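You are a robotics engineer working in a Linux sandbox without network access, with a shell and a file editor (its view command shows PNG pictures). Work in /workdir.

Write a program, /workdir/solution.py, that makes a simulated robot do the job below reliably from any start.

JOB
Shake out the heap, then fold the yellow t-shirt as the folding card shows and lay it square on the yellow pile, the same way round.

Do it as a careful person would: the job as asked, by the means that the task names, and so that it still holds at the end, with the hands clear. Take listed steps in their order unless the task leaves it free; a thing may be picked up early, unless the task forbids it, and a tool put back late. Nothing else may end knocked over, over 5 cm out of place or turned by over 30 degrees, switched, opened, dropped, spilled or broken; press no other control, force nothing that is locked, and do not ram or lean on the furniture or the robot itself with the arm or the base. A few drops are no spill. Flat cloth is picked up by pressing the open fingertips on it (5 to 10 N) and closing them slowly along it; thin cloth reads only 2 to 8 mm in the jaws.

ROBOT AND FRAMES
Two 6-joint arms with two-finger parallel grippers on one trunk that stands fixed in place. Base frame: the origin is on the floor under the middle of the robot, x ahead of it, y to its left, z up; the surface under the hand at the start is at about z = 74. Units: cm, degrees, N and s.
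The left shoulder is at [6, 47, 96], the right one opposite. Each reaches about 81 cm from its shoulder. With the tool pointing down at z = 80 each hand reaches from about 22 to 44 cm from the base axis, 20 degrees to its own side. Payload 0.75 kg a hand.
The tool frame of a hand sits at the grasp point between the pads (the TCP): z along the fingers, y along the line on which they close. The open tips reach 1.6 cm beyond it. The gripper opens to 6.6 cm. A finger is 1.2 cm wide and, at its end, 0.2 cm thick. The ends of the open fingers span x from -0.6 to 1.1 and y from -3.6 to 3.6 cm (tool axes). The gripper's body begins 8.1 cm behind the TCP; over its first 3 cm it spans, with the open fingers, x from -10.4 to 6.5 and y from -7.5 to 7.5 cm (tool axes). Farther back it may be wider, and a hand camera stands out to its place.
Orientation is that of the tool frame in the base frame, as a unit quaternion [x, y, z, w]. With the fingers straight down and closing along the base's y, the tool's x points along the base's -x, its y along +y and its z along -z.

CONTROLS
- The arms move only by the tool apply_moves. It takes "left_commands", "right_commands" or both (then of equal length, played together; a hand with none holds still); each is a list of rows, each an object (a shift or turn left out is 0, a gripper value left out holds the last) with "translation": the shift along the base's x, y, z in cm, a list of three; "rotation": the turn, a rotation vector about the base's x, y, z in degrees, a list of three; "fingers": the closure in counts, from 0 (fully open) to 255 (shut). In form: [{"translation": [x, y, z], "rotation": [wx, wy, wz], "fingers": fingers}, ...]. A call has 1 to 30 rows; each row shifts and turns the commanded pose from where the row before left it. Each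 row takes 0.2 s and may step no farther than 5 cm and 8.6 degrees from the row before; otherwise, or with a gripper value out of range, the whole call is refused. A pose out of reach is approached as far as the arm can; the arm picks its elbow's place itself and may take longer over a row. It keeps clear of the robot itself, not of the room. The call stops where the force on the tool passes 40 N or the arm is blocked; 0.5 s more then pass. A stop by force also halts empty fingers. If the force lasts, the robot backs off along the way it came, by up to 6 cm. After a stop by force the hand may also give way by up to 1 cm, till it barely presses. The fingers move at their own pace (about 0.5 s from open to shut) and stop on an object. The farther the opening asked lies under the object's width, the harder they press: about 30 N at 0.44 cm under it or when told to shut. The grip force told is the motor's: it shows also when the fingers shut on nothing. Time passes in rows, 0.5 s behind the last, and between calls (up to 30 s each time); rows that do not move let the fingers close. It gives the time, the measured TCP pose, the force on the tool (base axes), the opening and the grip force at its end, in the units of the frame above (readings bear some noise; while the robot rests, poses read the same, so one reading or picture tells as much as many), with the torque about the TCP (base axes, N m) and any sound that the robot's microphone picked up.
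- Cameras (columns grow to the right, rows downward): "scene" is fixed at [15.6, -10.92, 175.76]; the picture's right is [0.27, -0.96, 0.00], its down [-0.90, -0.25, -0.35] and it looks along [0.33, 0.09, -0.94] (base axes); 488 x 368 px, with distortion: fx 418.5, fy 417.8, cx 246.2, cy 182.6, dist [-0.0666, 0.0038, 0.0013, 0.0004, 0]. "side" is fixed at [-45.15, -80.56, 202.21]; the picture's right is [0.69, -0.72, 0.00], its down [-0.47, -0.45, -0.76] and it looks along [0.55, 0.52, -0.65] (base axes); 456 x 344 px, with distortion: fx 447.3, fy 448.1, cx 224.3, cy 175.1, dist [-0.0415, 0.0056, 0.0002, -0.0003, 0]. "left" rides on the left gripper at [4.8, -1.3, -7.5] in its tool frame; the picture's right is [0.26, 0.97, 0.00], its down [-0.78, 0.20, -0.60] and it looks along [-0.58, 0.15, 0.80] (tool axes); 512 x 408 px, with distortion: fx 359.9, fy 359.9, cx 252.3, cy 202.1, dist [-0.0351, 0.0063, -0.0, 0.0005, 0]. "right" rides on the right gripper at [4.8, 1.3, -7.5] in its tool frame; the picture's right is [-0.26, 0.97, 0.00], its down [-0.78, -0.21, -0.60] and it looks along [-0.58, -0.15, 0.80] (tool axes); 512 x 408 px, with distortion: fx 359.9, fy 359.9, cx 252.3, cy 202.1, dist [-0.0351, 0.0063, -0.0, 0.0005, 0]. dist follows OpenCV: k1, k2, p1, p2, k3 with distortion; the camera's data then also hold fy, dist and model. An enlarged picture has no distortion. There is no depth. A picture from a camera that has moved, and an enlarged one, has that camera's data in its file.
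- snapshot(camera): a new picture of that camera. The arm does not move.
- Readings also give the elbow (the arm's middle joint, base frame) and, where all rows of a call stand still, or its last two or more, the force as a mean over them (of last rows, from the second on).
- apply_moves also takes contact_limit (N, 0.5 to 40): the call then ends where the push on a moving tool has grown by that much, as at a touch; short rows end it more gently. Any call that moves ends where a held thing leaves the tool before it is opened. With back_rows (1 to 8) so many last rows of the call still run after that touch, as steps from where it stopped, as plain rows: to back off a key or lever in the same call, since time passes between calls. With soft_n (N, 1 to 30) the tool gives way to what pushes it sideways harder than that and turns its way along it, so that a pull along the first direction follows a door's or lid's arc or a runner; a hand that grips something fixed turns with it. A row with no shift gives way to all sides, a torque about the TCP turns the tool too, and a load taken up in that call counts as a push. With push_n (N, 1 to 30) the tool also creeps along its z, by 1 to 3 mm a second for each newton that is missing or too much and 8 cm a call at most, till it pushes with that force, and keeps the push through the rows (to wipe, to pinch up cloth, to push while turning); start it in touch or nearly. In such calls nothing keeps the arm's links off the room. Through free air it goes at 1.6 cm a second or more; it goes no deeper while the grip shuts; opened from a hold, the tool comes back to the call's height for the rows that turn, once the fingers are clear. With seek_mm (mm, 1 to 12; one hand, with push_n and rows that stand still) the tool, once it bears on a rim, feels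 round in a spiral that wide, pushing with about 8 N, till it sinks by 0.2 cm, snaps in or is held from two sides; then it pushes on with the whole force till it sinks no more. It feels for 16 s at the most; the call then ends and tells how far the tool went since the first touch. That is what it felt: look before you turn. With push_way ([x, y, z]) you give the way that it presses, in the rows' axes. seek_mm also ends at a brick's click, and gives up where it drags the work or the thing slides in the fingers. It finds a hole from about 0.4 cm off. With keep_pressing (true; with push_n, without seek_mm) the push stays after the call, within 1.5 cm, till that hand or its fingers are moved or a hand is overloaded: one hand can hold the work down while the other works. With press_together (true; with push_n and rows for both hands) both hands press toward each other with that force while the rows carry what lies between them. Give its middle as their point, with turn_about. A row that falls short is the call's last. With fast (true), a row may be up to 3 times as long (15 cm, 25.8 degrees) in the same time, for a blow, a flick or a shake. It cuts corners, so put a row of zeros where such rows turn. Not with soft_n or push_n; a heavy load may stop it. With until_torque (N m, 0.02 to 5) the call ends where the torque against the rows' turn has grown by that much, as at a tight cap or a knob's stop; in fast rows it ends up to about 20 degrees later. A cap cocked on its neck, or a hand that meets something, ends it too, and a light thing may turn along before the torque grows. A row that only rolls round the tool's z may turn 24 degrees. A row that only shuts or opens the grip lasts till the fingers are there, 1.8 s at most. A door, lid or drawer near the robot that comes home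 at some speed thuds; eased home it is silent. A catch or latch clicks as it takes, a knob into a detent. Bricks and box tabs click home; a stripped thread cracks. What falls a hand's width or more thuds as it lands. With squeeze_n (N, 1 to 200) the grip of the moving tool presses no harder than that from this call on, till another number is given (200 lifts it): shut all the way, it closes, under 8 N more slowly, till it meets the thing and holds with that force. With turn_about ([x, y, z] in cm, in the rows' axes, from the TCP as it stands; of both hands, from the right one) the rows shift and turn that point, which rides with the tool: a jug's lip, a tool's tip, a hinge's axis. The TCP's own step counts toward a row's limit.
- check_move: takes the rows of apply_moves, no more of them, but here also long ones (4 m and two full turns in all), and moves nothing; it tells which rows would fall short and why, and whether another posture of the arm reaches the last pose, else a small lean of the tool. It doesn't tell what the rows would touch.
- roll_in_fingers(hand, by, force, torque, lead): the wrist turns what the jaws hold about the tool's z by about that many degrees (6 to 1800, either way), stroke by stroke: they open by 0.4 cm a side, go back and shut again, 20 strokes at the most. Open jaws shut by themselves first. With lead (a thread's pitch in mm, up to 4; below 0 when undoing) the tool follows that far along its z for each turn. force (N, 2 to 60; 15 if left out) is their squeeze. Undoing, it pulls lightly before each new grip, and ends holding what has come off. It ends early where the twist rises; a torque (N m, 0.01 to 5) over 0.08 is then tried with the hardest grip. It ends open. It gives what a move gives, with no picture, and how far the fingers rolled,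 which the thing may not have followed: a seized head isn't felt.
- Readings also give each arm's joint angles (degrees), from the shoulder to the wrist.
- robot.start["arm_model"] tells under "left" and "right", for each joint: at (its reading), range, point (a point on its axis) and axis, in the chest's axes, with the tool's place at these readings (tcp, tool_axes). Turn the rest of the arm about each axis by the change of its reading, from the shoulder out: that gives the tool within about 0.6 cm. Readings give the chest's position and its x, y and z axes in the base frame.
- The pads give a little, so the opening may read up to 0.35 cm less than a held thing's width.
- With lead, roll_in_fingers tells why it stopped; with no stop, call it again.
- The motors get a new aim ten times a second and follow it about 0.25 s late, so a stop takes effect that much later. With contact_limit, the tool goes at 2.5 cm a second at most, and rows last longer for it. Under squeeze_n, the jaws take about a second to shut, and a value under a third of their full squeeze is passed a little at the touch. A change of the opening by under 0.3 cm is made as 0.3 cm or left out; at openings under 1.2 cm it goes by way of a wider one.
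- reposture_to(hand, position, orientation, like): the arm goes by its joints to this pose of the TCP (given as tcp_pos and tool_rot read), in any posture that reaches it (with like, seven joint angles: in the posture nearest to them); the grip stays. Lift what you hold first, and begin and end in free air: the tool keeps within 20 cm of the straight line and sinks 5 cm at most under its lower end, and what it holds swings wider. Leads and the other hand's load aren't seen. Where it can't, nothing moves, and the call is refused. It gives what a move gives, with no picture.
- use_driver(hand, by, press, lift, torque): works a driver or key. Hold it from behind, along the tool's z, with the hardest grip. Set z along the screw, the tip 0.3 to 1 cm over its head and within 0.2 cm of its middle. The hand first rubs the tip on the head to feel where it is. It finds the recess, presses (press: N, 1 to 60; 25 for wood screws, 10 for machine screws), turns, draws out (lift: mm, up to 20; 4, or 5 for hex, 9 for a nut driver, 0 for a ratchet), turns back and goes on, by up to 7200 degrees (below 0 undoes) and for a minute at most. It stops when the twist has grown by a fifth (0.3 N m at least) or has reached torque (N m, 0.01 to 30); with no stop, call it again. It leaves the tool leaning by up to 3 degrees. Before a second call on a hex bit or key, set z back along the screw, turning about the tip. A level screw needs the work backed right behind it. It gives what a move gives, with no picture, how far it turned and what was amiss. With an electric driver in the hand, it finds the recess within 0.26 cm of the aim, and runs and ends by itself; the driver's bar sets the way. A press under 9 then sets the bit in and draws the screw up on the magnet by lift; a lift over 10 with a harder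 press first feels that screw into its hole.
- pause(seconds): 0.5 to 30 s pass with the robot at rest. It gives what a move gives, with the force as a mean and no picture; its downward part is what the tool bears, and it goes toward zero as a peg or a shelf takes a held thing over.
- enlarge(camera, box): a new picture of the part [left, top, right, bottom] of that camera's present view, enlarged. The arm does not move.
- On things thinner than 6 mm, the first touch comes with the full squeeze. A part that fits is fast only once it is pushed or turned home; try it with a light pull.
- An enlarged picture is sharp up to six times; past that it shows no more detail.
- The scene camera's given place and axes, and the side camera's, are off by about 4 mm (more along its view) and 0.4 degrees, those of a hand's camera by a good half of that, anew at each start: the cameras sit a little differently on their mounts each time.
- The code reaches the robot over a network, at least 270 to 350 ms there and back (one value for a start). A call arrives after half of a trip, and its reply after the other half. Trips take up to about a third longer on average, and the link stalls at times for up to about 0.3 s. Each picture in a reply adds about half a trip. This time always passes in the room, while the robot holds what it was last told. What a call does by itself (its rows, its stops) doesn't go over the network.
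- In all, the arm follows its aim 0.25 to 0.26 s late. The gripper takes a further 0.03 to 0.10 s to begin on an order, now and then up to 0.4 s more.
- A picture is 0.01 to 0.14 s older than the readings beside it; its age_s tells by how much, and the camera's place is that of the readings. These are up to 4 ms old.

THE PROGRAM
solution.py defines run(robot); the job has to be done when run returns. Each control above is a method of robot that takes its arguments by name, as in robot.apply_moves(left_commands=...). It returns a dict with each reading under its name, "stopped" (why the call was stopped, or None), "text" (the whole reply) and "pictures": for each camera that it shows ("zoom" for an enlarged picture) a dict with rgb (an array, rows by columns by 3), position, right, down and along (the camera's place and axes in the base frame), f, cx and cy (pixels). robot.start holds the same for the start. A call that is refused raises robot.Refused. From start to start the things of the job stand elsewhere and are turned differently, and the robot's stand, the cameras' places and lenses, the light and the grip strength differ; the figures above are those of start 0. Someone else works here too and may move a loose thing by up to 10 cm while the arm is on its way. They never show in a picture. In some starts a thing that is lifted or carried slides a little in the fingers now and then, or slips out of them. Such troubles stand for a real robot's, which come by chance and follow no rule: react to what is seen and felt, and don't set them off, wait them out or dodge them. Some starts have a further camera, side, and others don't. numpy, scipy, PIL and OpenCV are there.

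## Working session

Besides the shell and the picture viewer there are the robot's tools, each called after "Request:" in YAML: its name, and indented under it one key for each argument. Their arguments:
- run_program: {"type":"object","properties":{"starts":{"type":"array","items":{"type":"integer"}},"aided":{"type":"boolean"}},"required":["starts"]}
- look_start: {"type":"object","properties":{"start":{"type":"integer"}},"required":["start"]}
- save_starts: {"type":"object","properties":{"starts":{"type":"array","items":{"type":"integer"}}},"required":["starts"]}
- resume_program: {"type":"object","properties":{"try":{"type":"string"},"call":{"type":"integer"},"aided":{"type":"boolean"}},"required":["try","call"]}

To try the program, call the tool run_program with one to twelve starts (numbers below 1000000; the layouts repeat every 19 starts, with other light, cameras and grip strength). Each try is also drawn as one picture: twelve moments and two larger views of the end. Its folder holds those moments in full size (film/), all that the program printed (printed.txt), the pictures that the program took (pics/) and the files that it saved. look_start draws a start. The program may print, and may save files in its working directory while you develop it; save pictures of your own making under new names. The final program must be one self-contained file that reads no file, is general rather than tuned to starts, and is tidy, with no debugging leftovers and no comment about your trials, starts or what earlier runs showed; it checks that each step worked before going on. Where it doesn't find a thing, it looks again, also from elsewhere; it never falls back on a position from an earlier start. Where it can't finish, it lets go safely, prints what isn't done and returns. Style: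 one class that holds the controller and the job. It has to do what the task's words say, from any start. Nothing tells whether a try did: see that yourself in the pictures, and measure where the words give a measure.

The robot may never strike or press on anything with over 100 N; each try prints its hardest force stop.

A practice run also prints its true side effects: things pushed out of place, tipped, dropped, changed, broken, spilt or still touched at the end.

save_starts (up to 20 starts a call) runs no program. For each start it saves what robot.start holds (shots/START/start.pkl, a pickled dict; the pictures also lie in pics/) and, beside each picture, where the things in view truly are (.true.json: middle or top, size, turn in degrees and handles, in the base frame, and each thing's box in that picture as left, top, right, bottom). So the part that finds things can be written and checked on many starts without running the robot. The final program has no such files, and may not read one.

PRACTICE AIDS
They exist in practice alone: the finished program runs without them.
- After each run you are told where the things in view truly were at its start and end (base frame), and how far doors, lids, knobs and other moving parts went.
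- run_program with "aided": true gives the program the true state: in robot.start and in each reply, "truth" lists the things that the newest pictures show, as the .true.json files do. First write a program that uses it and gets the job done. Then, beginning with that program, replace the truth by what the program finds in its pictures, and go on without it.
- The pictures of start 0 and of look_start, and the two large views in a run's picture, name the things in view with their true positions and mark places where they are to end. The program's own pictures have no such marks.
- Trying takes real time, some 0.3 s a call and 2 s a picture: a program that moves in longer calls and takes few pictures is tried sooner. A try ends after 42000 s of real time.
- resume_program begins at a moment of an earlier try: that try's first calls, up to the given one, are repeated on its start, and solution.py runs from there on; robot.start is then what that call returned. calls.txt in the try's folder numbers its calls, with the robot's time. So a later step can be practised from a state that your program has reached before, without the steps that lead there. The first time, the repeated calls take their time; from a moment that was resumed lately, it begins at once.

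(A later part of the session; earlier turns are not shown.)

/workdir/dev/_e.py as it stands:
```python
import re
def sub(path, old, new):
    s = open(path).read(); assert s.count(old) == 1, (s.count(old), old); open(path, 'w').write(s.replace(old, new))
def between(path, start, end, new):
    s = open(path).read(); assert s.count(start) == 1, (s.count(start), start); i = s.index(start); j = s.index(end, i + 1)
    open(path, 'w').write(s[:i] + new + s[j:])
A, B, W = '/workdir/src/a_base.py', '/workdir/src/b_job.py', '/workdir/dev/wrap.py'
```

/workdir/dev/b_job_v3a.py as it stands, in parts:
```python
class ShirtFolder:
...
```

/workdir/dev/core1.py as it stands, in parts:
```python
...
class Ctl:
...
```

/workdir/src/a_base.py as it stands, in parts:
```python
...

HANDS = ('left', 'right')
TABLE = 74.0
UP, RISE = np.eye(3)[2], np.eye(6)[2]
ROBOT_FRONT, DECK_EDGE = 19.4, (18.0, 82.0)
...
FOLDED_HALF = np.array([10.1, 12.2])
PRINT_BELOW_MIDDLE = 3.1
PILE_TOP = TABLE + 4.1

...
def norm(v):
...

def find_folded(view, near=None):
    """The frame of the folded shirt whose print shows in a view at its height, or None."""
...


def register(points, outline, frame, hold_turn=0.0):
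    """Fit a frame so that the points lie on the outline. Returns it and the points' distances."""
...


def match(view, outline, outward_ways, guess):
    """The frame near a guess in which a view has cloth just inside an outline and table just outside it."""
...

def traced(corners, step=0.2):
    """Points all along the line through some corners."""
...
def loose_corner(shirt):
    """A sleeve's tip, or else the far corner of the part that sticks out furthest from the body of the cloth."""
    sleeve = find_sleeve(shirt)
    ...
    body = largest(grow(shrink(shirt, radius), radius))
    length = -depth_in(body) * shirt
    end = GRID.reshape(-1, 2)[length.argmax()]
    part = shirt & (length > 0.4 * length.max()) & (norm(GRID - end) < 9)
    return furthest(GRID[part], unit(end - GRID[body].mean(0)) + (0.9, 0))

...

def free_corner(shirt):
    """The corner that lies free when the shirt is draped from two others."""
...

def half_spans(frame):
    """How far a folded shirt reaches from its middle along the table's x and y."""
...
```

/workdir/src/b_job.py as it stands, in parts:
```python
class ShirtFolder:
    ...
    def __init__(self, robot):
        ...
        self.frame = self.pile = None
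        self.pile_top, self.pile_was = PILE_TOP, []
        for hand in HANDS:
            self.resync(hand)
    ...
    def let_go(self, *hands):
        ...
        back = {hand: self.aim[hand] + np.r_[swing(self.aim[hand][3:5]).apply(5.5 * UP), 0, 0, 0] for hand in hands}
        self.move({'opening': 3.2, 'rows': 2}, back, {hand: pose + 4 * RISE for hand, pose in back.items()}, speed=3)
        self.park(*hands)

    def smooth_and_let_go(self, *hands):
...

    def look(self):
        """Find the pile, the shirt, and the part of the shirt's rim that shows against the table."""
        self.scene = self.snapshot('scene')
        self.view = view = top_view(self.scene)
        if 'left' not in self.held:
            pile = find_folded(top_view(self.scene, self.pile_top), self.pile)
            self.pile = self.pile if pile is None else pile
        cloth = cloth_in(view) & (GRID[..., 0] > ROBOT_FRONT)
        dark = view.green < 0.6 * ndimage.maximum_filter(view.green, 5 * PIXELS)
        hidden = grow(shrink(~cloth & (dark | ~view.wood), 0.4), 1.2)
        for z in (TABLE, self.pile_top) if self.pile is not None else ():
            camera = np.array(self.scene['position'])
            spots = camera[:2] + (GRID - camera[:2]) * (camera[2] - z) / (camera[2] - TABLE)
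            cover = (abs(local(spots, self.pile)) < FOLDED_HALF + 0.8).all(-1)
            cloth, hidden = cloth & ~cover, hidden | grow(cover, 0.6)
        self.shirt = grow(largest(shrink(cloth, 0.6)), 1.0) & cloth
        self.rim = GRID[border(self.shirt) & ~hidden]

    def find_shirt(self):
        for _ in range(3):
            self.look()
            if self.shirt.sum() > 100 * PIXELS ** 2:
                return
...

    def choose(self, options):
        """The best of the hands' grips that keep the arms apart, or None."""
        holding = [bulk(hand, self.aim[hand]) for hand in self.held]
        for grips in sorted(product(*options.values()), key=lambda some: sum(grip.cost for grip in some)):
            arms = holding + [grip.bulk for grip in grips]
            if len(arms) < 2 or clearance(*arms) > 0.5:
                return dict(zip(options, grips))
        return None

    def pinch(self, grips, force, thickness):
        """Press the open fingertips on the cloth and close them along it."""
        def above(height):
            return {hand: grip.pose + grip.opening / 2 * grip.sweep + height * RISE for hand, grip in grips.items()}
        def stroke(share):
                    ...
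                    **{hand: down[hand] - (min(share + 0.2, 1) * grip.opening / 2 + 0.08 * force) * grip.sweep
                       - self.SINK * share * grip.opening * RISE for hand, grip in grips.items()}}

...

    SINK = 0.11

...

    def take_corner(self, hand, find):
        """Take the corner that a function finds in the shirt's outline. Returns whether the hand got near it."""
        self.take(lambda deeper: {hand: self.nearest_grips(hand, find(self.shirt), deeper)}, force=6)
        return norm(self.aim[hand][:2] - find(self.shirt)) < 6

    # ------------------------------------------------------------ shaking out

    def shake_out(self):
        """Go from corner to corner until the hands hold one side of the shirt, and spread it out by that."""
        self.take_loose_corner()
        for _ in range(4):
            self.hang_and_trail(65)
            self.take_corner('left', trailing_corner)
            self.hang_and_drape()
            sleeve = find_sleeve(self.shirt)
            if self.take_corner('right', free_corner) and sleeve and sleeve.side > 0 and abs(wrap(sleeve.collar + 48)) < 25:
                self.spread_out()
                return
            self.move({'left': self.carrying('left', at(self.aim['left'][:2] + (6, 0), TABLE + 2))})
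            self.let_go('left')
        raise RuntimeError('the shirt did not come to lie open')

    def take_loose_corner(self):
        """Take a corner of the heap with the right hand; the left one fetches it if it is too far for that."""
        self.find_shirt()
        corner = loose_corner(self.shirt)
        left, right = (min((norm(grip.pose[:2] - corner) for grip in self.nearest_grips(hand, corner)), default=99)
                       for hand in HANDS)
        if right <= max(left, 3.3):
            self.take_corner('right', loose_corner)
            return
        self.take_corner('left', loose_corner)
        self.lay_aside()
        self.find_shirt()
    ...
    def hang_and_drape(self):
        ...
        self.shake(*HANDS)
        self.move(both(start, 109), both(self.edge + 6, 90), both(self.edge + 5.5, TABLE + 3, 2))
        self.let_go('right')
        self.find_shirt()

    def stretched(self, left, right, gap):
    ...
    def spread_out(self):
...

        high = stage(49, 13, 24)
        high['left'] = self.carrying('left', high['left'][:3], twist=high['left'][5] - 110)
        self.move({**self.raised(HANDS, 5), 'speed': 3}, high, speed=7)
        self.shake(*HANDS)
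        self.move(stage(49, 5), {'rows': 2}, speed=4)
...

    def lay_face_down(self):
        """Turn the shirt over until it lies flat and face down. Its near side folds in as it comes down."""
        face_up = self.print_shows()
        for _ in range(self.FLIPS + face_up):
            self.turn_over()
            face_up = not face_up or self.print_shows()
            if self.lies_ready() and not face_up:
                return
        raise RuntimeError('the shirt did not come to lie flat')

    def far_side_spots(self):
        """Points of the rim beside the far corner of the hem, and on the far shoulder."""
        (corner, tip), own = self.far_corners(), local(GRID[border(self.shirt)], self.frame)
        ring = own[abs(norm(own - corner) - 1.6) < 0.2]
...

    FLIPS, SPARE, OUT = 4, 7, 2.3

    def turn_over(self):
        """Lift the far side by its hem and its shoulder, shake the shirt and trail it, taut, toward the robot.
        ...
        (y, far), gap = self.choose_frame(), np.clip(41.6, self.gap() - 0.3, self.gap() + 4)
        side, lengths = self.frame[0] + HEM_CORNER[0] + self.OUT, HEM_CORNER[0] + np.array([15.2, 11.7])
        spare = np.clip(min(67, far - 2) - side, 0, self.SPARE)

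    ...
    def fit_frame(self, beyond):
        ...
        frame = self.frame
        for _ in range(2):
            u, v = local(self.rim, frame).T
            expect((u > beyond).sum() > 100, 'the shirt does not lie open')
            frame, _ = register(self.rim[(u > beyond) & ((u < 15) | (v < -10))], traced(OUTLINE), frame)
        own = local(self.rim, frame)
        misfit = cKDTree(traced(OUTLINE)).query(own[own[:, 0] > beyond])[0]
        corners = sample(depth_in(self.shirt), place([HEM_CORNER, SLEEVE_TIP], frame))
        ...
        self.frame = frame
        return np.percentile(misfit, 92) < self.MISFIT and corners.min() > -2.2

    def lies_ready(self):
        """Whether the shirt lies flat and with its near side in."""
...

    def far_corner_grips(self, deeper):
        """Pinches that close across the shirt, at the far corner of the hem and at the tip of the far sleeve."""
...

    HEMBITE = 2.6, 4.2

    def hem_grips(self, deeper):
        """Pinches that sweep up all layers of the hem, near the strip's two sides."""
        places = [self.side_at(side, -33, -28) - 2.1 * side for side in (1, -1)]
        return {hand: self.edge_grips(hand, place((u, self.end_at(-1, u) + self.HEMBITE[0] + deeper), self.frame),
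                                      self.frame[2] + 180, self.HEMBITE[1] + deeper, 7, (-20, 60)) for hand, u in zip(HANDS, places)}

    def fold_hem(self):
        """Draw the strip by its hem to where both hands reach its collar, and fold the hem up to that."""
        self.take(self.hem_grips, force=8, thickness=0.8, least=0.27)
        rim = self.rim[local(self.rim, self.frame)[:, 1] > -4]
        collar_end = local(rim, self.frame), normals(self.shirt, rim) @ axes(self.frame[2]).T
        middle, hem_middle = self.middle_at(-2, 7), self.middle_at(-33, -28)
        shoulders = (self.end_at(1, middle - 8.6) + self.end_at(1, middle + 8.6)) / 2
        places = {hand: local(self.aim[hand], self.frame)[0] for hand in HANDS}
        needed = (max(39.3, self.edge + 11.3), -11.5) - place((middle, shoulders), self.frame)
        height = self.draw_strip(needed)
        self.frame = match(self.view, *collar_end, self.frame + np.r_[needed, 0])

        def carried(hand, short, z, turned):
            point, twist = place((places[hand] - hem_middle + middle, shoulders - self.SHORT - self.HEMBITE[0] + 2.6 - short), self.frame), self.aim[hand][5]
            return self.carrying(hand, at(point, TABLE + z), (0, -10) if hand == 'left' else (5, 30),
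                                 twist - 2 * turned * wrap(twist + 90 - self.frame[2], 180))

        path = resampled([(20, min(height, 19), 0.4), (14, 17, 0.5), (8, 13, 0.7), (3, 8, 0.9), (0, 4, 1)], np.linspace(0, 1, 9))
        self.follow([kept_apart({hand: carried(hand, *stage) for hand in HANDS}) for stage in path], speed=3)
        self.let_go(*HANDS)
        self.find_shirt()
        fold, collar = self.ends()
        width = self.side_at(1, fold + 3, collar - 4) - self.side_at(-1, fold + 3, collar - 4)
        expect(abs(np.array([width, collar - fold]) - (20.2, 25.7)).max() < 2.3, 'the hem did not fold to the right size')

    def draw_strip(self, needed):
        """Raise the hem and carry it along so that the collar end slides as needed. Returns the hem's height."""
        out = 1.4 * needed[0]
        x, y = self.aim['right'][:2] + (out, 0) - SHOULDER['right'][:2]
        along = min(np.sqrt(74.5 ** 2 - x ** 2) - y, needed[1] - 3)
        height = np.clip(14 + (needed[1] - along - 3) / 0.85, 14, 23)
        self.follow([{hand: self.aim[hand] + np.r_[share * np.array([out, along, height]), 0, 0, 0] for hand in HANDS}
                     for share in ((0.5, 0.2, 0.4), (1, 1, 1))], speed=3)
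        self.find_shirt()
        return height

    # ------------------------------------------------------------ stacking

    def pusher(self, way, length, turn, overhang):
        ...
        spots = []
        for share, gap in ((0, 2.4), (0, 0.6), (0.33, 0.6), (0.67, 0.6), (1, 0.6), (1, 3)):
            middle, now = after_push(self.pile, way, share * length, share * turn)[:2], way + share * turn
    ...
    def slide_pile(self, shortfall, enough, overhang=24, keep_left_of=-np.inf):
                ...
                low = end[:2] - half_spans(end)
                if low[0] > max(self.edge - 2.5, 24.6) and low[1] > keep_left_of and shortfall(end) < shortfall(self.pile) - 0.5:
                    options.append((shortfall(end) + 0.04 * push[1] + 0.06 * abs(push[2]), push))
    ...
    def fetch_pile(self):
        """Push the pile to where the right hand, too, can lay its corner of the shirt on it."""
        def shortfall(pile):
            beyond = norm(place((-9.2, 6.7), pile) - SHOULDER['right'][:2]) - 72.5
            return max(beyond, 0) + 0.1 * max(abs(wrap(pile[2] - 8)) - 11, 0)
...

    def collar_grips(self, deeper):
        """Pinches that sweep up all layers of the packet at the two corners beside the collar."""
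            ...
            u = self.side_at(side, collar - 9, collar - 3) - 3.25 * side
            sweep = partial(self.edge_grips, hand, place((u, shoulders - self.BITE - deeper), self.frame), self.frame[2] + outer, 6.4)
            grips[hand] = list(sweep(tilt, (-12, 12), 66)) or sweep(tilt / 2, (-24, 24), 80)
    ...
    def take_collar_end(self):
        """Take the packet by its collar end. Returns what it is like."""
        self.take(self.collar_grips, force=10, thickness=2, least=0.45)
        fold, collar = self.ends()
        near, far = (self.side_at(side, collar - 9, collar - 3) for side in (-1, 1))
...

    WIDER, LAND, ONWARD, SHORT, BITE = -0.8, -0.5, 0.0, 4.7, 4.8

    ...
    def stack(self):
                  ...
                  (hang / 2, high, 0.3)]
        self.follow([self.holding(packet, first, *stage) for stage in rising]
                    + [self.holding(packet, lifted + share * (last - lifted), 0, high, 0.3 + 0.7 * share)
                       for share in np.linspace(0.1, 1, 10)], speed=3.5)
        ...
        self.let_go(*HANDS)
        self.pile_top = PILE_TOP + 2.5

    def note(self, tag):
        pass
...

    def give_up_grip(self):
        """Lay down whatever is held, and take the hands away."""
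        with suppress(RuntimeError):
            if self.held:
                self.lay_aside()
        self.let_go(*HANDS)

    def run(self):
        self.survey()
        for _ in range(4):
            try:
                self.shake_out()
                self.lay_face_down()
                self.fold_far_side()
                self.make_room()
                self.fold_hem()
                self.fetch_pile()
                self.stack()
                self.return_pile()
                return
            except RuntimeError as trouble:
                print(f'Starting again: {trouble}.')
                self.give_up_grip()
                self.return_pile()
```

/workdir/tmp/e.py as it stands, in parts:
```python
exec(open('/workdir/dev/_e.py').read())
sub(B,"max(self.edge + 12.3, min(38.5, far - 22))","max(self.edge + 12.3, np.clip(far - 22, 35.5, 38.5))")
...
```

View /workdir/tmp/a.png

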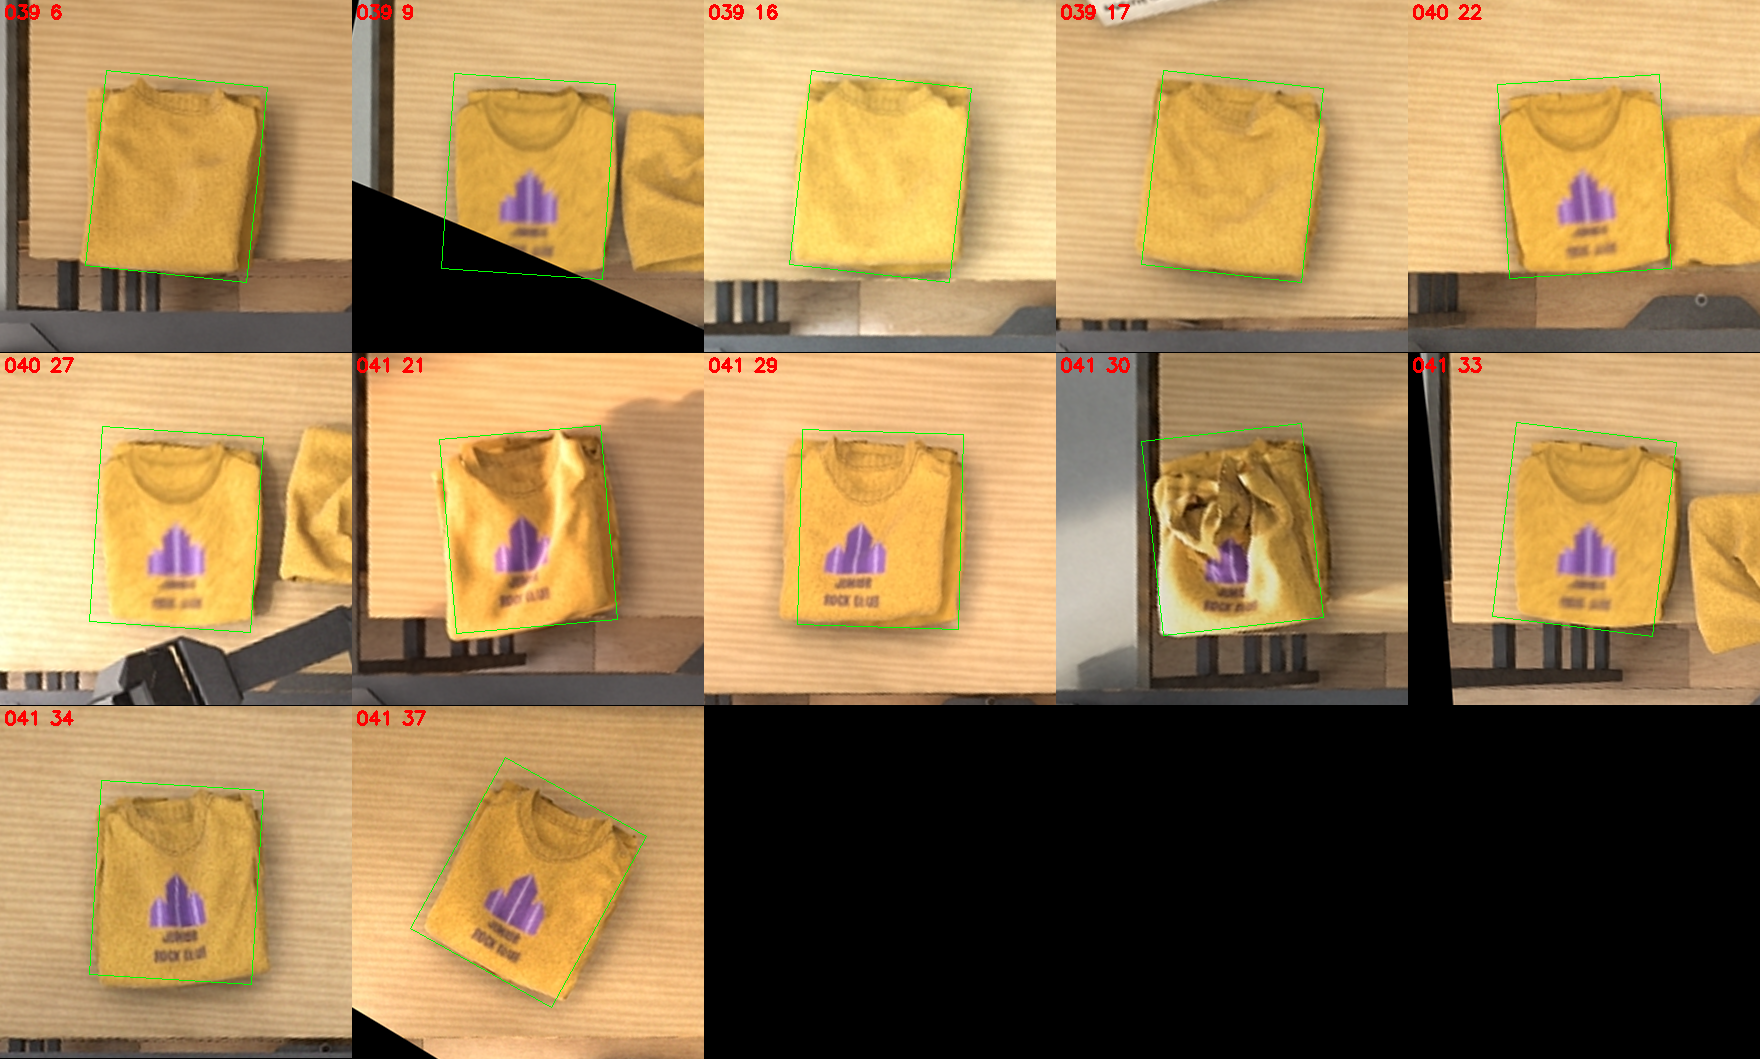

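```bash
cd /workdir; grep '^==' runs/041_start34/log.txt; grep '^\[' runs/041_start34/log.txt | awk '{print $1,$2,$3,$4,$5,$6,$7,$8}' | awk 'BEGIN{pw=0;pt=0}{for(i=1;i<=NF;i++){if($i=="wall")w=$(i+1); if($i=="t")t=$(i+1)}; printf "%s %s %s dw=%d dt=%.1f; ", $1,substr($2,1,10),$3,w-pw,t-pt; pw=w;pt=t; if(NR%4==0)print ""}'
```

```text
== survey call 0 wall 0 t 0.0
== calibrate call 2 wall 3 t 2.1
== take_loose_corner call 50 wall 68 t 62.6
== hang_and_trail call 53 wall 278 t 73.7
== hang_and_drape call 59 wall 900 t 96.8
== spread_out call 67 wall 1503 t 123.4
== lay_face_down call 74 wall 1789 t 144.9
== turn_over call 74 wall 1789 t 144.9
== turn_over call 86 wall 2058 t 175.6
== fold_far_side call 99 wall 2331 t 206.2
== make_room call 108 wall 2500 t 226.3
== fold_hem call 108 wall 2500 t 226.3
== fetch_pile call 117 wall 2742 t 247.4
== stack call 121 wall 2749 t 255.8
== return_pile call 148 wall 3355 t 303.6
== end call 155 wall 3413 t 313.9
[1] survey 6r dw=2 dt=2.1; [52] take_loose 11r dw=80 dt=64.7; [53] take_loose 6r dw=196 dt=6.9; [54] hang_and_t 10r dw=68 dt=3.0; 
[55] hang_and_t 12r dw=56 dt=3.4; [56] hang_and_t 25r dw=143 dt=5.9; [58] start 11r dw=121 dt=3.9; [59] start 6r dw=234 dt=6.9; 
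[60] hang_and_d 10r dw=103 dt=3.0; [61] hang_and_d 12r dw=96 dt=3.3; [62] hang_and_d 20r dw=118 dt=4.9; [63] hang_and_d 6r dw=49 dt=2.2; 
[64] hang_and_d 7r dw=50 dt=2.3; [66] start 10r dw=75 dt=4.1; [67] start 6r dw=112 dt=6.8; [68] spread_out 13r dw=67 dt=3.9; 
[69] spread_out 12r dw=47 dt=3.2; [70] spread_out 9r dw=57 dt=2.8; [71] spread_out 23r dw=68 dt=5.6; [72] spread_out 6r dw=37 dt=2.4; 
[73] spread_out 13r dw=8 dt=3.6; [75] turn_over 10r dw=4 dt=4.0; [76] turn_over 13r dw=35 dt=3.5; [77] turn_over 10r dw=40 dt=3.1; 
[78] turn_over 12r dw=35 dt=3.3; [79] turn_over 7r dw=19 dt=2.3; [80] turn_over 20r dw=48 dt=5.0; [82] turn_over 4r dw=28 dt=2.3; 
[83] turn_over 6r dw=32 dt=2.3; [84] turn_over 6r dw=27 dt=2.5; [85] turn_over 7r dw=2 dt=2.4; [87] turn_over 10r dw=4 dt=4.0; 
[88] turn_over 13r dw=30 dt=3.5; [89] turn_over 10r dw=35 dt=3.0; [90] turn_over 12r dw=28 dt=3.3; [91] turn_over 7r dw=22 dt=2.3; 
[92] turn_over 20r dw=48 dt=5.0; [94] turn_over 4r dw=31 dt=2.4; [95] turn_over 6r dw=31 dt=2.2; [96] turn_over 6r dw=40 dt=2.5; 
[97] turn_over 7r dw=2 dt=2.4; [100] fold_far_s 12r dw=7 dt=4.9; [101] fold_far_s 13r dw=46 dt=3.6; [102] fold_far_s 15r dw=57 dt=3.9; 
[104] fold_far_s 1r dw=31 dt=1.9; [105] fold_far_s 6r dw=27 dt=2.5; [106] fold_far_s 12r dw=2 dt=3.3; [109] fold_hem 11r dw=7 dt=5.2; 
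[110] fold_hem 13r dw=51 dt=3.5; [111] fold_hem 10r dw=52 dt=2.9; [113] fold_hem 15r dw=86 dt=4.7; [114] fold_hem 6r dw=40 dt=2.3; 
[115] fold_hem 8r dw=6 dt=2.5; [118] fetch_pile 8r dw=3 dt=3.9; [119] fetch_pile 8r dw=4 dt=2.4; [120] fetch_pile 6r dw=1 dt=2.1; 
[122] stack 11r dw=9 dt=4.3; [123] stack 13r dw=70 dt=3.6; [124] stack 30r dw=139 dt=7.0; [125] stack 1r dw=22 dt=1.1; 
[128] stack 5r dw=53 dt=2.9; [129] stack 1r dw=18 dt=1.2; [130] stack 5r dw=34 dt=1.8; [131] stack 5r dw=46 dt=1.9; 
[134] stack 6r dw=70 dt=3.5; [135] stack 9r dw=2 dt=2.8; [139] start 7r dw=5 dt=4.0; [140] start 12r dw=35 dt=3.3; 
[141] start 3r dw=28 dt=1.5; [142] start 5r dw=1 dt=1.9; [143] start 12r dw=42 dt=3.3; [144] start 3r dw=29 dt=1.4; 
[145] start 6r dw=2 dt=2.3; [149] return_pil 12r dw=8 dt=5.2; [150] return_pil 8r dw=37 dt=2.4; [151] return_pil 9r dw=11 dt=2.7; 
```

```bash
cd /workdir; cp src/a_base.py dev/a_base_v3c.py; cp src/b_job.py dev/b_job_v3c.py; cp dev/wrap.py dev/wrap_v3c.py; cat > tmp/e1.py <<'EOF'
exec(open('/workdir/dev/_e.py').read())
# ---------------- base
sub(A,"PRINT_BELOW_MIDDLE = 3.1\n","PRINT_SPOT = np.array([0, -3.1])\n")
between(A,"def find_folded(view, near=None):","def register(",'''def find_folded(view, print_spot, near=None):
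    """The frame of the folded shirt whose print shows in a view at its height, or None."""
    cloth = ndimage.binary_fill_holes(view.yellow | view.purple)
    evidence = ndimage.gaussian_filter(cloth.astype(np.float32) - (~cloth & view.wood), 1.5)
    steps = np.linspace(-1, 1, 13)[:, None]
    sides = [(steps * (0.5 * sign, 8) + (9.7 * sign, 0), (sign, 0)) for sign in (1, -1)]
    sides += [(steps * (7.5, 0) + (0, 11.6 * sign - 0.3), (0, sign)) for sign in (1, -1)]
    rim, away = np.vstack([p for p, _ in sides]), np.repeat([d for _, d in sides], len(steps), 0)
    offsets = np.linspace(0.3, 2.1, 7)[:, None, None] * away
    angles = np.arange(-180, 180, 0.5) if near is None else near[2] + np.arange(-50, 50, 0.5)
    labels, count = ndimage.label(view.purple & cloth)
    best, best_score = None, 0.45
    for label in range(1, count + 1):
        spot = GRID[labels == label]
        if not 18 < len(spot) / PIXELS ** 2 < 42 or (near is not None and norm(spot.mean(0) - near[:2]) > 20):
            continue
        frames = np.array([np.r_[spot.mean(0) - print_spot @ axes(angle), angle] for angle in angles])
        contrast = sample(evidence, np.array([[place(rim - offsets, f), place(rim + offsets, f)] for f in frames]))
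        score = ndimage.gaussian_filter1d((contrast[:, 0] - contrast[:, 1]).mean((1, 2)) / 2, 3)
        if score.max() > best_score:
            best, best_score = frames[score.argmax()], score.max()
    return best


''')
between(A,"def match(view","def traced(","")
sub(A,'''    length = -depth_in(body) * shirt
''','''    length = -depth_in(body) * shirt
    if length.max() < 3.2:
        return furthest(GRID[shirt], (0, -1))
''')
sub(A,'''"""A sleeve's tip, or else the far corner of the part that sticks out furthest from the body of the cloth."""''','''"""A sleeve's tip, or the far corner of the part that sticks out furthest, or else the cloth's right end."""''')
between(A,"def free_corner(shirt):","def half_spans(",'''def free_corner(beyond, shirt):
    """The corner that lies free, further ahead than beyond, when the shirt is draped from two others."""
    sleeve = find_sleeve(shirt)
    if sleeve:
        return sleeve.tip
    bluntness = cv2.filter2D(shirt.astype(np.float32), -1, disc(4) / disc(4).sum())
    bluntness[~border(shirt)] = 1
    sharpest = (bluntness < 0.38) & (bluntness == ndimage.minimum_filter(bluntness, 5 * PIXELS))
    return min(GRID[sharpest & (GRID[..., 0] > beyond)], key=lambda corner: corner[1], default=furthest(GRID[shirt], (1, 0)))


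def hem_lies_free(beyond, shirt):
    """Whether the shirt is draped from both its sleeves, so that all of its hem lies further ahead than beyond."""
    x, y = GRID[shirt].T
    return x.max() > beyond and np.ptp(y[abs(x - x.max() + 6) < 0.3]) > 30 and not find_sleeve(shirt)


''')
# ---------------- job
sub(B,"        self.pile_top, self.pile_was = PILE_TOP, []\n","        self.pile_top, self.print_spot, self.pile_was = PILE_TOP, PRINT_SPOT, []\n")
sub(B,'''        self.move({'opening': 3.2, 'rows': 2}, back, {hand: pose + 4 * RISE for hand, pose in back.items()}, speed=3)
        self.park(*hands)
''','''        for _ in range(2):
            with suppress(RuntimeError):
                self.move({'opening': 3.2, 'rows': 2}, back, {hand: pose + 4 * RISE for hand, pose in back.items()}, speed=3)
                break
        self.park(*hands)
''')
between(B,"    def look(self):","    def find_shirt(self):",'''    def look(self):
        """Find the pile, the shirt, and the part of the shirt's rim that shows against the table."""
        self.scene = self.snapshot('scene')
        self.view = view = top_view(self.scene)
        if 'left' not in self.held and self.print_spot is not None:
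            pile = find_folded(top_view(self.scene, self.pile_top), self.print_spot, self.pile)
            self.pile = self.pile if pile is None else pile
        cloth, cover = cloth_in(view) & (GRID[..., 0] > ROBOT_FRONT), self.pile_cover(0.8)
        fingers = bool(self.held) & (view.green < 0.6 * ndimage.maximum_filter(view.green, 5 * PIXELS))
        hidden = grow(shrink(~cloth & (fingers | ~view.wood), 0.4), 1.2) | grow(cover, 0.6)
        self.shirt = grow(largest(shrink(cloth & ~cover, 0.6)), 1.0) & cloth & ~cover
        self.rim = GRID[border(self.shirt) & ~hidden]

    def pile_cover(self, margin):
        """What the pile, with a margin round it, hides of the table."""
        camera, cover = np.array(self.scene['position']), np.zeros(GRID_SHAPE, bool)
        for z in (TABLE, self.pile_top) if self.pile is not None else ():
            spots = camera[:2] + (GRID - camera[:2]) * (camera[2] - z) / (camera[2] - TABLE)
            cover |= (abs(local(spots, self.pile)) < FOLDED_HALF + margin).all(-1)
        return cover

''')
between(B,"    def choose(self, options):","    def pinch(self",'''    def choose(self, options):
        """The best of the hands' grips that keep the arms apart, or None."""
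        holding = [bulk(hand, self.aim[hand]) for hand in self.held]
        for some in sorted(product(*options.values()), key=lambda some: sum(grip.cost for grip in some)):
            grips = dict(zip(options, some))
            landing = (bulk(hand, grip.pose + z * RISE) for hand, grip in grips.items() for z in (0, 4, 8))
            if ((len(some) < 2 or clearance(some[0].bulk, some[1].bulk) > 0.5)
                    and all(clearance(arm, other) > 3 for other in holding for arm in landing)):
                return grips
        return None

''')
between(B,"    SINK = 0.11","    def take_corner(self",'''    def take(self, options, force=7, thickness=0.3, least=0.1):
        """Pinch the cloth till the fingers read the least width; a hand that misses smooths it and reaches further in."""
        caught = set()
        for deeper in (0, 0.4, 0.8):
            grips = self.choose(options(deeper))
            expect(grips, 'a part of the shirt is out of reach')
            self.pinch({hand: grip for hand, grip in grips.items() if hand not in caught}, force, thickness)
            caught |= {hand for hand in grips if least * (1 - 0.6 * deeper) < self.width(hand) < 2.2}
            missed = [hand for hand in grips if hand not in caught]
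            if not missed:
                self.held |= caught
                return
            self.move({hand: self.aim[hand] + grips[hand].opening / 2 * grips[hand].sweep + 0.6 * RISE for hand in missed}, speed=1.5)
            self.smooth_and_let_go(*missed)
            if not caught:
                self.find_shirt()
        raise RuntimeError('the fingers did not catch the cloth')

''')
sub(B,"- self.SINK * share * grip.opening * RISE","- 0.11 * share * grip.opening * RISE")
between(B,"    def take_corner(self","    def take_loose_corner(self",'''    def take_corner(self, hand, find):
        """Take the corner that a function finds in the shirt's outline."""
        self.take(lambda deeper: {hand: self.nearest_grips(hand, find(self.shirt), deeper)}, force=6)

    # ------------------------------------------------------------ shaking out

    def shake_out(self):
        """Go from corner to corner until the hands hold one side of the shirt, and spread it out by that."""
        self.take_loose_corner()
        for _ in range(3):
            self.hang_and_trail(65)
            self.take_corner('left', trailing_corner)
            self.hang_and_drape()
            if hem_lies_free(self.edge + 23, self.shirt):
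                self.put_down('left')
                self.take_corner('left', lambda shirt: furthest(GRID[shirt], (1, 1)))
                self.hang_and_drape()
            self.put_down('right')
            sleeve = find_sleeve(self.shirt)
            self.take_corner('right', partial(free_corner, self.edge + 15.5))
            if not sleeve or sleeve.side > 0:
                self.spread_out()
                return
            self.put_down('left')
        raise RuntimeError('the shirt did not come to lie open')

    def put_down(self, hand):
        """Let go of a corner, clear of the table's edge."""
        self.move({hand: self.carrying(hand, at(self.aim[hand][:2] + (2 if hand == 'right' else 5, 0), TABLE + 2))})
        self.let_go(hand)
        self.find_shirt()

''')
sub(B,'''        self.move(both(start, 109), both(self.edge + 6, 90), both(self.edge + 5.5, TABLE + 3, 2))
        self.let_go('right')
        self.find_shirt()
''','''        last = both(self.edge + 5.5, TABLE + 3, 2)
        last['left'] = self.carrying('left', last['left'][:3], twist=last['left'][5] - 110)
        self.move(both(start, 109), both(self.edge + 6, 90), {**last, 'speed': 5})
        self.find_shirt()
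''')
sub(B,'''        high = stage(49, 13, 24)
        high['left'] = self.carrying('left', high['left'][:3], twist=high['left'][5] - 110)
        self.move({**self.raised(HANDS, 5), 'speed': 3}, high, speed=7)
''','''        self.move({**self.raised(HANDS, 5), 'speed': 3}, stage(49, 13, 24), speed=7)
''')
between(B,"    def lay_face_down(self):","    def far_side_spots(self):",'''    def lay_face_down(self):
        """Turn the shirt over until it lies flat and face down. Its near side folds in as it comes down."""
        face_up, was_flat = self.print_shows(), True
        for _ in range(4 + face_up):
            self.turn_over()
            face_up, flat = not face_up or self.print_shows(), self.fit_frame(-6)
            if flat and not face_up and self.near_side_is_in():
                return
            expect(flat or was_flat, 'the shirt stays rumpled')
            was_flat = flat
        raise RuntimeError('the shirt did not come to lie flat')

''')
sub(B,"    FLIPS, SPARE, OUT = 4, 7, 2.3\n\n","")
sub(B,"HEM_CORNER[0] + self.OUT,","HEM_CORNER[0] + 2.3,")
sub(B,"side, 0, self.SPARE)","side, 0, 7)")
sub(B,"< self.MISFIT and","< 1.45 and")
between(B,"    def lies_ready(self):","    def far_corner_grips(",'''    def near_side_is_in(self):
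        line, ragged = self.side_line(-1)
        return (abs(line - FOLDED_HALF[0]) < (2.3, 1.7)).all() and ragged < 1.5

''')
between(B,"    HEMBITE = 2.6, 4.2","    # ------------------------------------------------------------ stacking",'''    def hem_grips(self, deeper):
        """Pinches that sweep up all layers of the hem, near the strip's two sides."""
        places = [self.side_at(side, -33, -28) - 2.1 * side for side in (1, -1)]
        return {hand: self.edge_grips(hand, place((u, self.end_at(-1, u) + 3.1 + deeper), self.frame),
                                      self.frame[2] + 180, 5 + deeper, 7, (-20, 60)) for hand, u in zip(HANDS, places)}

    def fold_hem(self):
        """Draw the strip by its hem to where both hands reach its collar, and fold the hem up to that."""
        self.take(self.hem_grips, force=8, thickness=0.8, least=0.27)
        middle, hem_middle = self.middle_at(-2, 7), self.middle_at(-33, -28)
        shoulders = (self.end_at(1, middle - 8.6) + self.end_at(1, middle + 8.6)) / 2
        places = {hand: local(self.aim[hand], self.frame)[0] - hem_middle + middle for hand in HANDS}
        height = self.draw_strip(*place([(hem_middle, -33), (middle, shoulders)], self.frame))

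        def carried(hand, short, z, turned):
            point, twist = place((places[hand], shoulders - self.SHORT - short), self.frame), self.aim[hand][5]
            return self.carrying(hand, at(point, TABLE + z), (0, -10) if hand == 'left' else (5, 30),
                                 twist - 2 * turned * wrap(twist + 90 - self.frame[2], 180))

        path = resampled([(20, min(height, 19), 0.4), (14, 17, 0.5), (8, 13, 0.7), (3, 8, 0.9), (0, 4, 1)], np.linspace(0, 1, 9))
        self.follow([kept_apart({hand: carried(hand, *stage) for hand in HANDS}) for stage in path], speed=3)
        self.move({hand: self.aim[hand] + self.lag(hand) * (1, 1, 0, 0, 0, 0) for hand in HANDS})
        self.let_go(*HANDS)
        self.find_shirt()
        fold, collar = self.ends()
        width = self.side_at(1, fold + 3, collar - 4) - self.side_at(-1, fold + 3, collar - 4)
        expect(abs(width - 20.6) < 1.9 and abs(collar - fold - 24.9) < 1.7, 'the hem did not fold to the right size')

    def draw_strip(self, hem, collar):
        """Raise the hem and carry it along until the collar end has slid into reach. Returns the hem's height."""
        goal, own = np.array([max(39.3, self.edge + 11.6), -11.5]), local(self.rim, self.frame)
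        out = goal[0] - hem[0] + 0.7 * (goal - (hem + collar) / 2)[0]
        x, y = self.aim['right'][:2] + (out, 0) - SHOULDER['right'][:2]
        along = min(np.sqrt(74.5 ** 2 - x ** 2) - y, goal[1] - collar[1] - 3)
        height = np.clip(14 + (goal[1] - collar[1] - along - 3) / 0.85, 14, 23)
        self.follow([{hand: self.aim[hand] + np.r_[share * np.array([out, along, height]), 0, 0, 0] for hand in HANDS}
                     for share in ((0.5, 0.2, 0.4), (1, 1, 1))], speed=3)
        self.find_shirt()
        self.frame = self.frame + np.r_[goal - collar, 0]
        for _ in range(2):
            u, v = local(self.rim, self.frame).T
            self.frame, misfit = register(self.rim[(v > -2) & (abs(u) < 17)], own[own[:, 1] > -6], self.frame, 20)
        expect(np.median(misfit) < 0.8, 'the shirt did not slide along as a whole')
        return height

''')
sub(B,"((0, 2.4), (0, 0.6),","((0, 3.6), (0, 0.6),")
sub(B,"if low[0] > max(self.edge - 2.5, 24.6) and low[1] > keep_left_of and shortfall(end) < shortfall(self.pile) - 0.5:",
      "if (end[0] > self.edge + 9 and low[0] > 24.6 and low[1] > keep_left_of\n                        and shortfall(end) < shortfall(self.pile) - 0.5):")
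between(B,"        def shortfall(pile):\n            beyond","    def collar_grips(",'''        def beyond(pile):
            return max(norm(place((-9.2, 6.7), pile) - SHOULDER['right'][:2]) - 72.5, 0)

        self.slide_pile(lambda pile: beyond(pile) + 0.1 * max(abs(wrap(pile[2] - 8)) - 11, 0), 1.2,
                        keep_left_of=GRID[self.shirt][:, 1].max() + 0.7)
        expect(beyond(self.pile) < 3.5, 'the pile is out of reach of the right hand')

''')
sub(B,'''        fold, collar = self.ends()
        middle = self.middle_at(fold + 3, collar - 6)
        shoulders = (self.end_at(1, middle - 8) + self.end_at(1, middle + 8)) / 2
        grips = {}
''','''        collar, grips = self.ends()[1], {}
''')
sub(B,"place((u, shoulders - self.BITE - deeper), self.frame)","place((u, collar - self.BITE - deeper), self.frame)")
sub(B,'''        self.take(self.collar_grips, force=10, thickness=2, least=0.45)
''','''        self.take(self.collar_grips, force=10, thickness=2)
        expect(min(map(self.width, HANDS)) > 0.55, 'the fingers did not catch all layers')
''')
sub(B,"WIDER, LAND, ONWARD, SHORT, BITE = -0.8, -0.5, 0.0, 4.7, 4.8","WIDER, LAND, ONWARD, SHORT, BITE = -0.8, 0.0, 0.0, 3.5, 7.0")
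sub(B,'''        self.follow([self.holding(packet, first, *stage) for stage in rising]
''','''        self.print_spot, self.pile_top = None, PILE_TOP + 2.5
        self.follow([self.holding(packet, first, *stage) for stage in rising]
''')
between(B,"        self.pile_top = PILE_TOP + 2.5\n\n    def note","    def note(self, tag):",'''        self.check_stack()

    def check_stack(self):
        """All of the shirt's print has to show where the pile's did, and no cloth beside the pile."""
        self.look()
        beside = cloth_in(self.view) & (norm(GRID - self.pile[:2]) < 45) & ~self.pile_cover(2.0)
        expect(not shrink(beside, 0.4).any(), 'the shirt does not lie square on the pile')
        own = local(GRID[largest(top_view(self.scene, self.pile_top).purple & (norm(GRID - self.pile[:2]) < 15))], self.pile)
        expect(len(own) > 22 * PIXELS ** 2 and (abs(own.mean(0) - PRINT_SPOT) < (3.1, 2.3)).all(),
               'the shirt does not lie smooth and face up on the pile')
        self.print_spot = own.mean(0)

    def clear_pile(self):
        """Take the shirt off the pile, by a part that hangs over or else by its middle."""
        def on_top(deeper):
            spot = at(place((0, 10 * deeper - 2), self.pile), PILE_TOP)
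            return {'left': [self.grip('left', 0, within_reach('left', np.r_[spot, 0, 0, outward('left', spot)]), 4.5)]}

        self.look()
        if self.shirt.sum() > 100 * PIXELS ** 2:
            self.take_corner('left', lambda shirt: GRID.reshape(-1, 2)[depth_in(shirt).argmax()])
        else:
            self.take(on_top, thickness=2.5)
        self.move(self.raised(['left'], 22), speed=4)
        self.lay_aside()
        self.print_spot, self.pile_top = PRINT_SPOT, PILE_TOP
        self.look()

''')
s=open(B).read(); i=s.index("    def give_up_grip(self):")
open(B,'w').write(s[:i]+'''    def give_up_grip(self):
        """Lay down whatever is held, and take the hands away."""
        with suppress(*TROUBLES):
            if self.held:
                self.lay_aside()
        with suppress(*TROUBLES):
            self.let_go(*HANDS)

    def attempt(self):
        if self.edge is None:
            self.survey()
        if self.print_spot is None:
            self.clear_pile()
        self.return_pile()
        self.shake_out()
        self.lay_face_down()
        self.fold_far_side()
        self.make_room()
        self.fold_hem()
        self.fetch_pile()
        self.stack()

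    def run(self):
        """Do the job. Where a step goes wrong, the shirt is shaken out and folded anew."""
        troubles, undone = (*TROUBLES, self.robot.Refused), []
        for _ in range(MOST_ATTEMPTS):
            try:
                self.attempt()
                break
            except troubles as trouble:
                print(f'A step went wrong: {trouble}.')
                self.give_up_grip()
        else:
            undone.append('the shirt does not lie neatly folded on its pile')
''')
sub(A,"HANDS = ('left', 'right')\n","HANDS = ('left', 'right')\nTROUBLES, MOST_ATTEMPTS = (RuntimeError, ValueError, IndexError), 10\n")
EOF
python tmp/e1.py && sed -i 's/find_folded(top_view(s\[.pictures.\]\[.scene.\],PILE_TOP))/find_folded(top_view(s["pictures"]["scene"],PILE_TOP),PRINT_SPOT)/' tmp/pb.py && python tmp/pb.py
```

```text
0 none None
1 [47.1 22.2  7.5] [ 0.6  0.5 -2.5] (array([1.1, 1.3]), -3.0)
2 [50.9 27.8 14. ] [ 0.6  0.  -3. ] (array([1. , 1.3]), -2.0)
3 none None
4 none None
5 none None
6 none None
7 [ 53.   39.6 -13. ] [ 0.   0.3 -3. ] (array([-0.3,  1.1]), -2.0)
8 [43.4 33.3 11.5] [ 0.6 -0.5 -2.5] (array([1. , 1.4]), -3.0)
9 none None
10 [46.2 30.9 19.5] [ 0.1  0.3 -4.5] (array([0.4, 1. ]), -2.0)
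11 none None
12 [38.8 39.8 -4. ] [ 0.6 -0.6 -4. ] (array([0.3, 0.9]), -3.0)
13 [38.  33.9 53. ] [ 0.1  0.5 -2. ] (array([1.1, 1.3]), -3.0)
14 [47.2 20.8  9. ] [0.4 1.1 2. ] (array([0.9, 1.3]), -2.0)
15 [39.1 28.   1. ] [ 0.2  0.4 -5. ] (array([0.8, 1.3]), -3.0)
16 none None
17 none None
18 [ 48.7  33.6 -26.5] [ 0.6  1.1 -4.5] (array([0.7, 0.8]), -3.0)
19 none None
20 none None
21 none None
22 [41.5 23.2  2.5] [ 0.4  0.8 -2.5] (array([0.8, 1.3]), -2.0)
23 none None
24 [44.9 42.  -1.5] [-0.4 -1.3 -1.5] (array([0.4, 0.9]), -2.0)
25 none None
26 [ 52.6  40.  -13. ] [ 0.3 -0.1 -3. ] (array([-0.3,  1.1]), -2.0)
27 none None
28 [49.9 19.2  3. ] [ 0.5 -0.3 -4. ] (array([0.8, 1.3]), -3.0)
29 none None
30 none None
31 none None
32 none None
33 none None
34 none None
35 [43.9 32.6  2. ] [ 0.8 -0.1 -5. ] (array([0.7, 1.3]), -3.0)
36 none None
37 [ 47.4  32.5 -24.5] [-0.9  0.3 -2.5] (array([0.7, 0.8]), -3.0)
[ 0.29479836  0.14813191 -2.96875   ] [0.42569215 0.61834337 1.65329926]
```

```bash
cd /workdir; cat > tmp/pb2.py <<'EOF'
import sys,json; sys.path.insert(0,'/workdir/dev')
from rev import *
E=[];ims=[];lab=[]
for run in ('039','040','041'):
  for k in starts(run):
    L=looks(run,k)[0]; p=pic(run,k,L)
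    t=[t for t in L['truth'] if t['name']=='folded yellow t-shirt' and t['centre'][2]>76]
    f=find_folded(top_view(p,PILE_TOP),PRINT_SPOT)
    if f is None or not t: print(run,k,'none',f); continue
    t=t[0]; tf=np.r_[t['centre'][:2],t['yaw']+90]; e=np.r_[local(f,tf),wrap(f[2]-tf[2],90)]; E.append(e)
    if len(ims)<15 and k>19:
        o,c=ortho(p,(tf[0]+18,tf[0]-18,tf[1]+18,tf[1]-18),10,PILE_TOP)
        for fr,col in ((tf,(255,0,0)),(f,(0,200,0))): cv2.polylines(o,[c(place(np.array([(1,1),(1,-1),(0,-1),(0,1),(-1,1),(-1,-1),(0,-1),(0,1)])*FOLDED_HALF,fr))],True,col,1)
        ims.append(o); lab.append(f'{k} {e.round(1)}')
print(np.mean(E,0),np.std(E,0)); cv2.imwrite('/workdir/tmp/a.png',montage(ims,5,lab,1))
EOF
python tmp/pb2.py
```

```text
039 1 none [47.00896294 21.92244326  7.5       ]
039 2 none [50.84745829 27.81113242 14.5       ]
039 3 none [39.59763147 22.94239673  1.5       ]
039 6 none [43.94355118 25.30099958 -1.        ]
039 8 none [43.42046362 33.31936712 11.        ]
039 9 none [49.80434755 18.52814404  3.        ]
039 11 none [45.2221633 21.5225318  5.       ]
039 16 none [44.72529701 31.95068932  3.5       ]
039 26 none [ 52.64283292  40.04579459 -13.        ]
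040 20 none [46.25477513 22.33069187  6.5       ]
040 21 none [51.95010625 27.37241481 13.5       ]
040 22 none [41.49304071 23.2083258   3.        ]
040 25 none [43.01657175 25.45321595 -3.        ]
040 26 none [ 52.64283292  40.04579459 -13.        ]
040 27 none [44.18784251 32.6619452   9.5       ]
040 28 none [49.87693454 19.18349596  2.5       ]
040 30 none [44.44428571 20.4565967   5.        ]
040 35 none [43.87217706 32.67278789  3.5       ]
041 19 none [40.63685864 24.61321296  1.5       ]
041 21 none [51.95010625 27.37241481 13.5       ]
041 25 none [43.01657175 25.45321595 -3.        ]
041 26 none [ 52.64283292  40.04579459 -13.        ]
041 29 none [46.47716012 30.81185847 22.        ]
041 30 none [44.44428571 20.4565967   5.        ]
041 33 none [46.16337139 20.83659624  3.5       ]
041 34 none [38.91517898 27.9933496   2.5       ]
041 37 none [ 47.38530636  32.43697384 -25.5       ]
[ 0.39638378 -0.20013563 -3.5       ] [0.74993452 0.79384213 0.91287093]
```

```bash
cd /workdir; grep -n "def clear_pile\|def check_stack\|def put_down\|def attempt\|def draw_strip" src/b_job.py; tail -25 src/b_job.py
```

```text
388:    def put_down(self, hand):
672:    def draw_strip(self, hem, collar):
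822:    def check_stack(self):
832:    def clear_pile(self):
870:    def attempt(self):
        if self.edge is None:
            self.survey()
        if self.print_spot is None:
            self.clear_pile()
        self.return_pile()
        self.shake_out()
        self.lay_face_down()
        self.fold_far_side()
        self.make_room()
        self.fold_hem()
        self.fetch_pile()
        self.stack()

    def run(self):
        """Do the job. Where a step goes wrong, the shirt is shaken out and folded anew."""
        troubles, undone = (*TROUBLES, self.robot.Refused), []
        for _ in range(MOST_ATTEMPTS):
            try:
                self.attempt()
                break
            except troubles as trouble:
                print(f'A step went wrong: {trouble}.')
                self.give_up_grip()
        else:
            undone.append('the shirt does not lie neatly folded on its pile')
```

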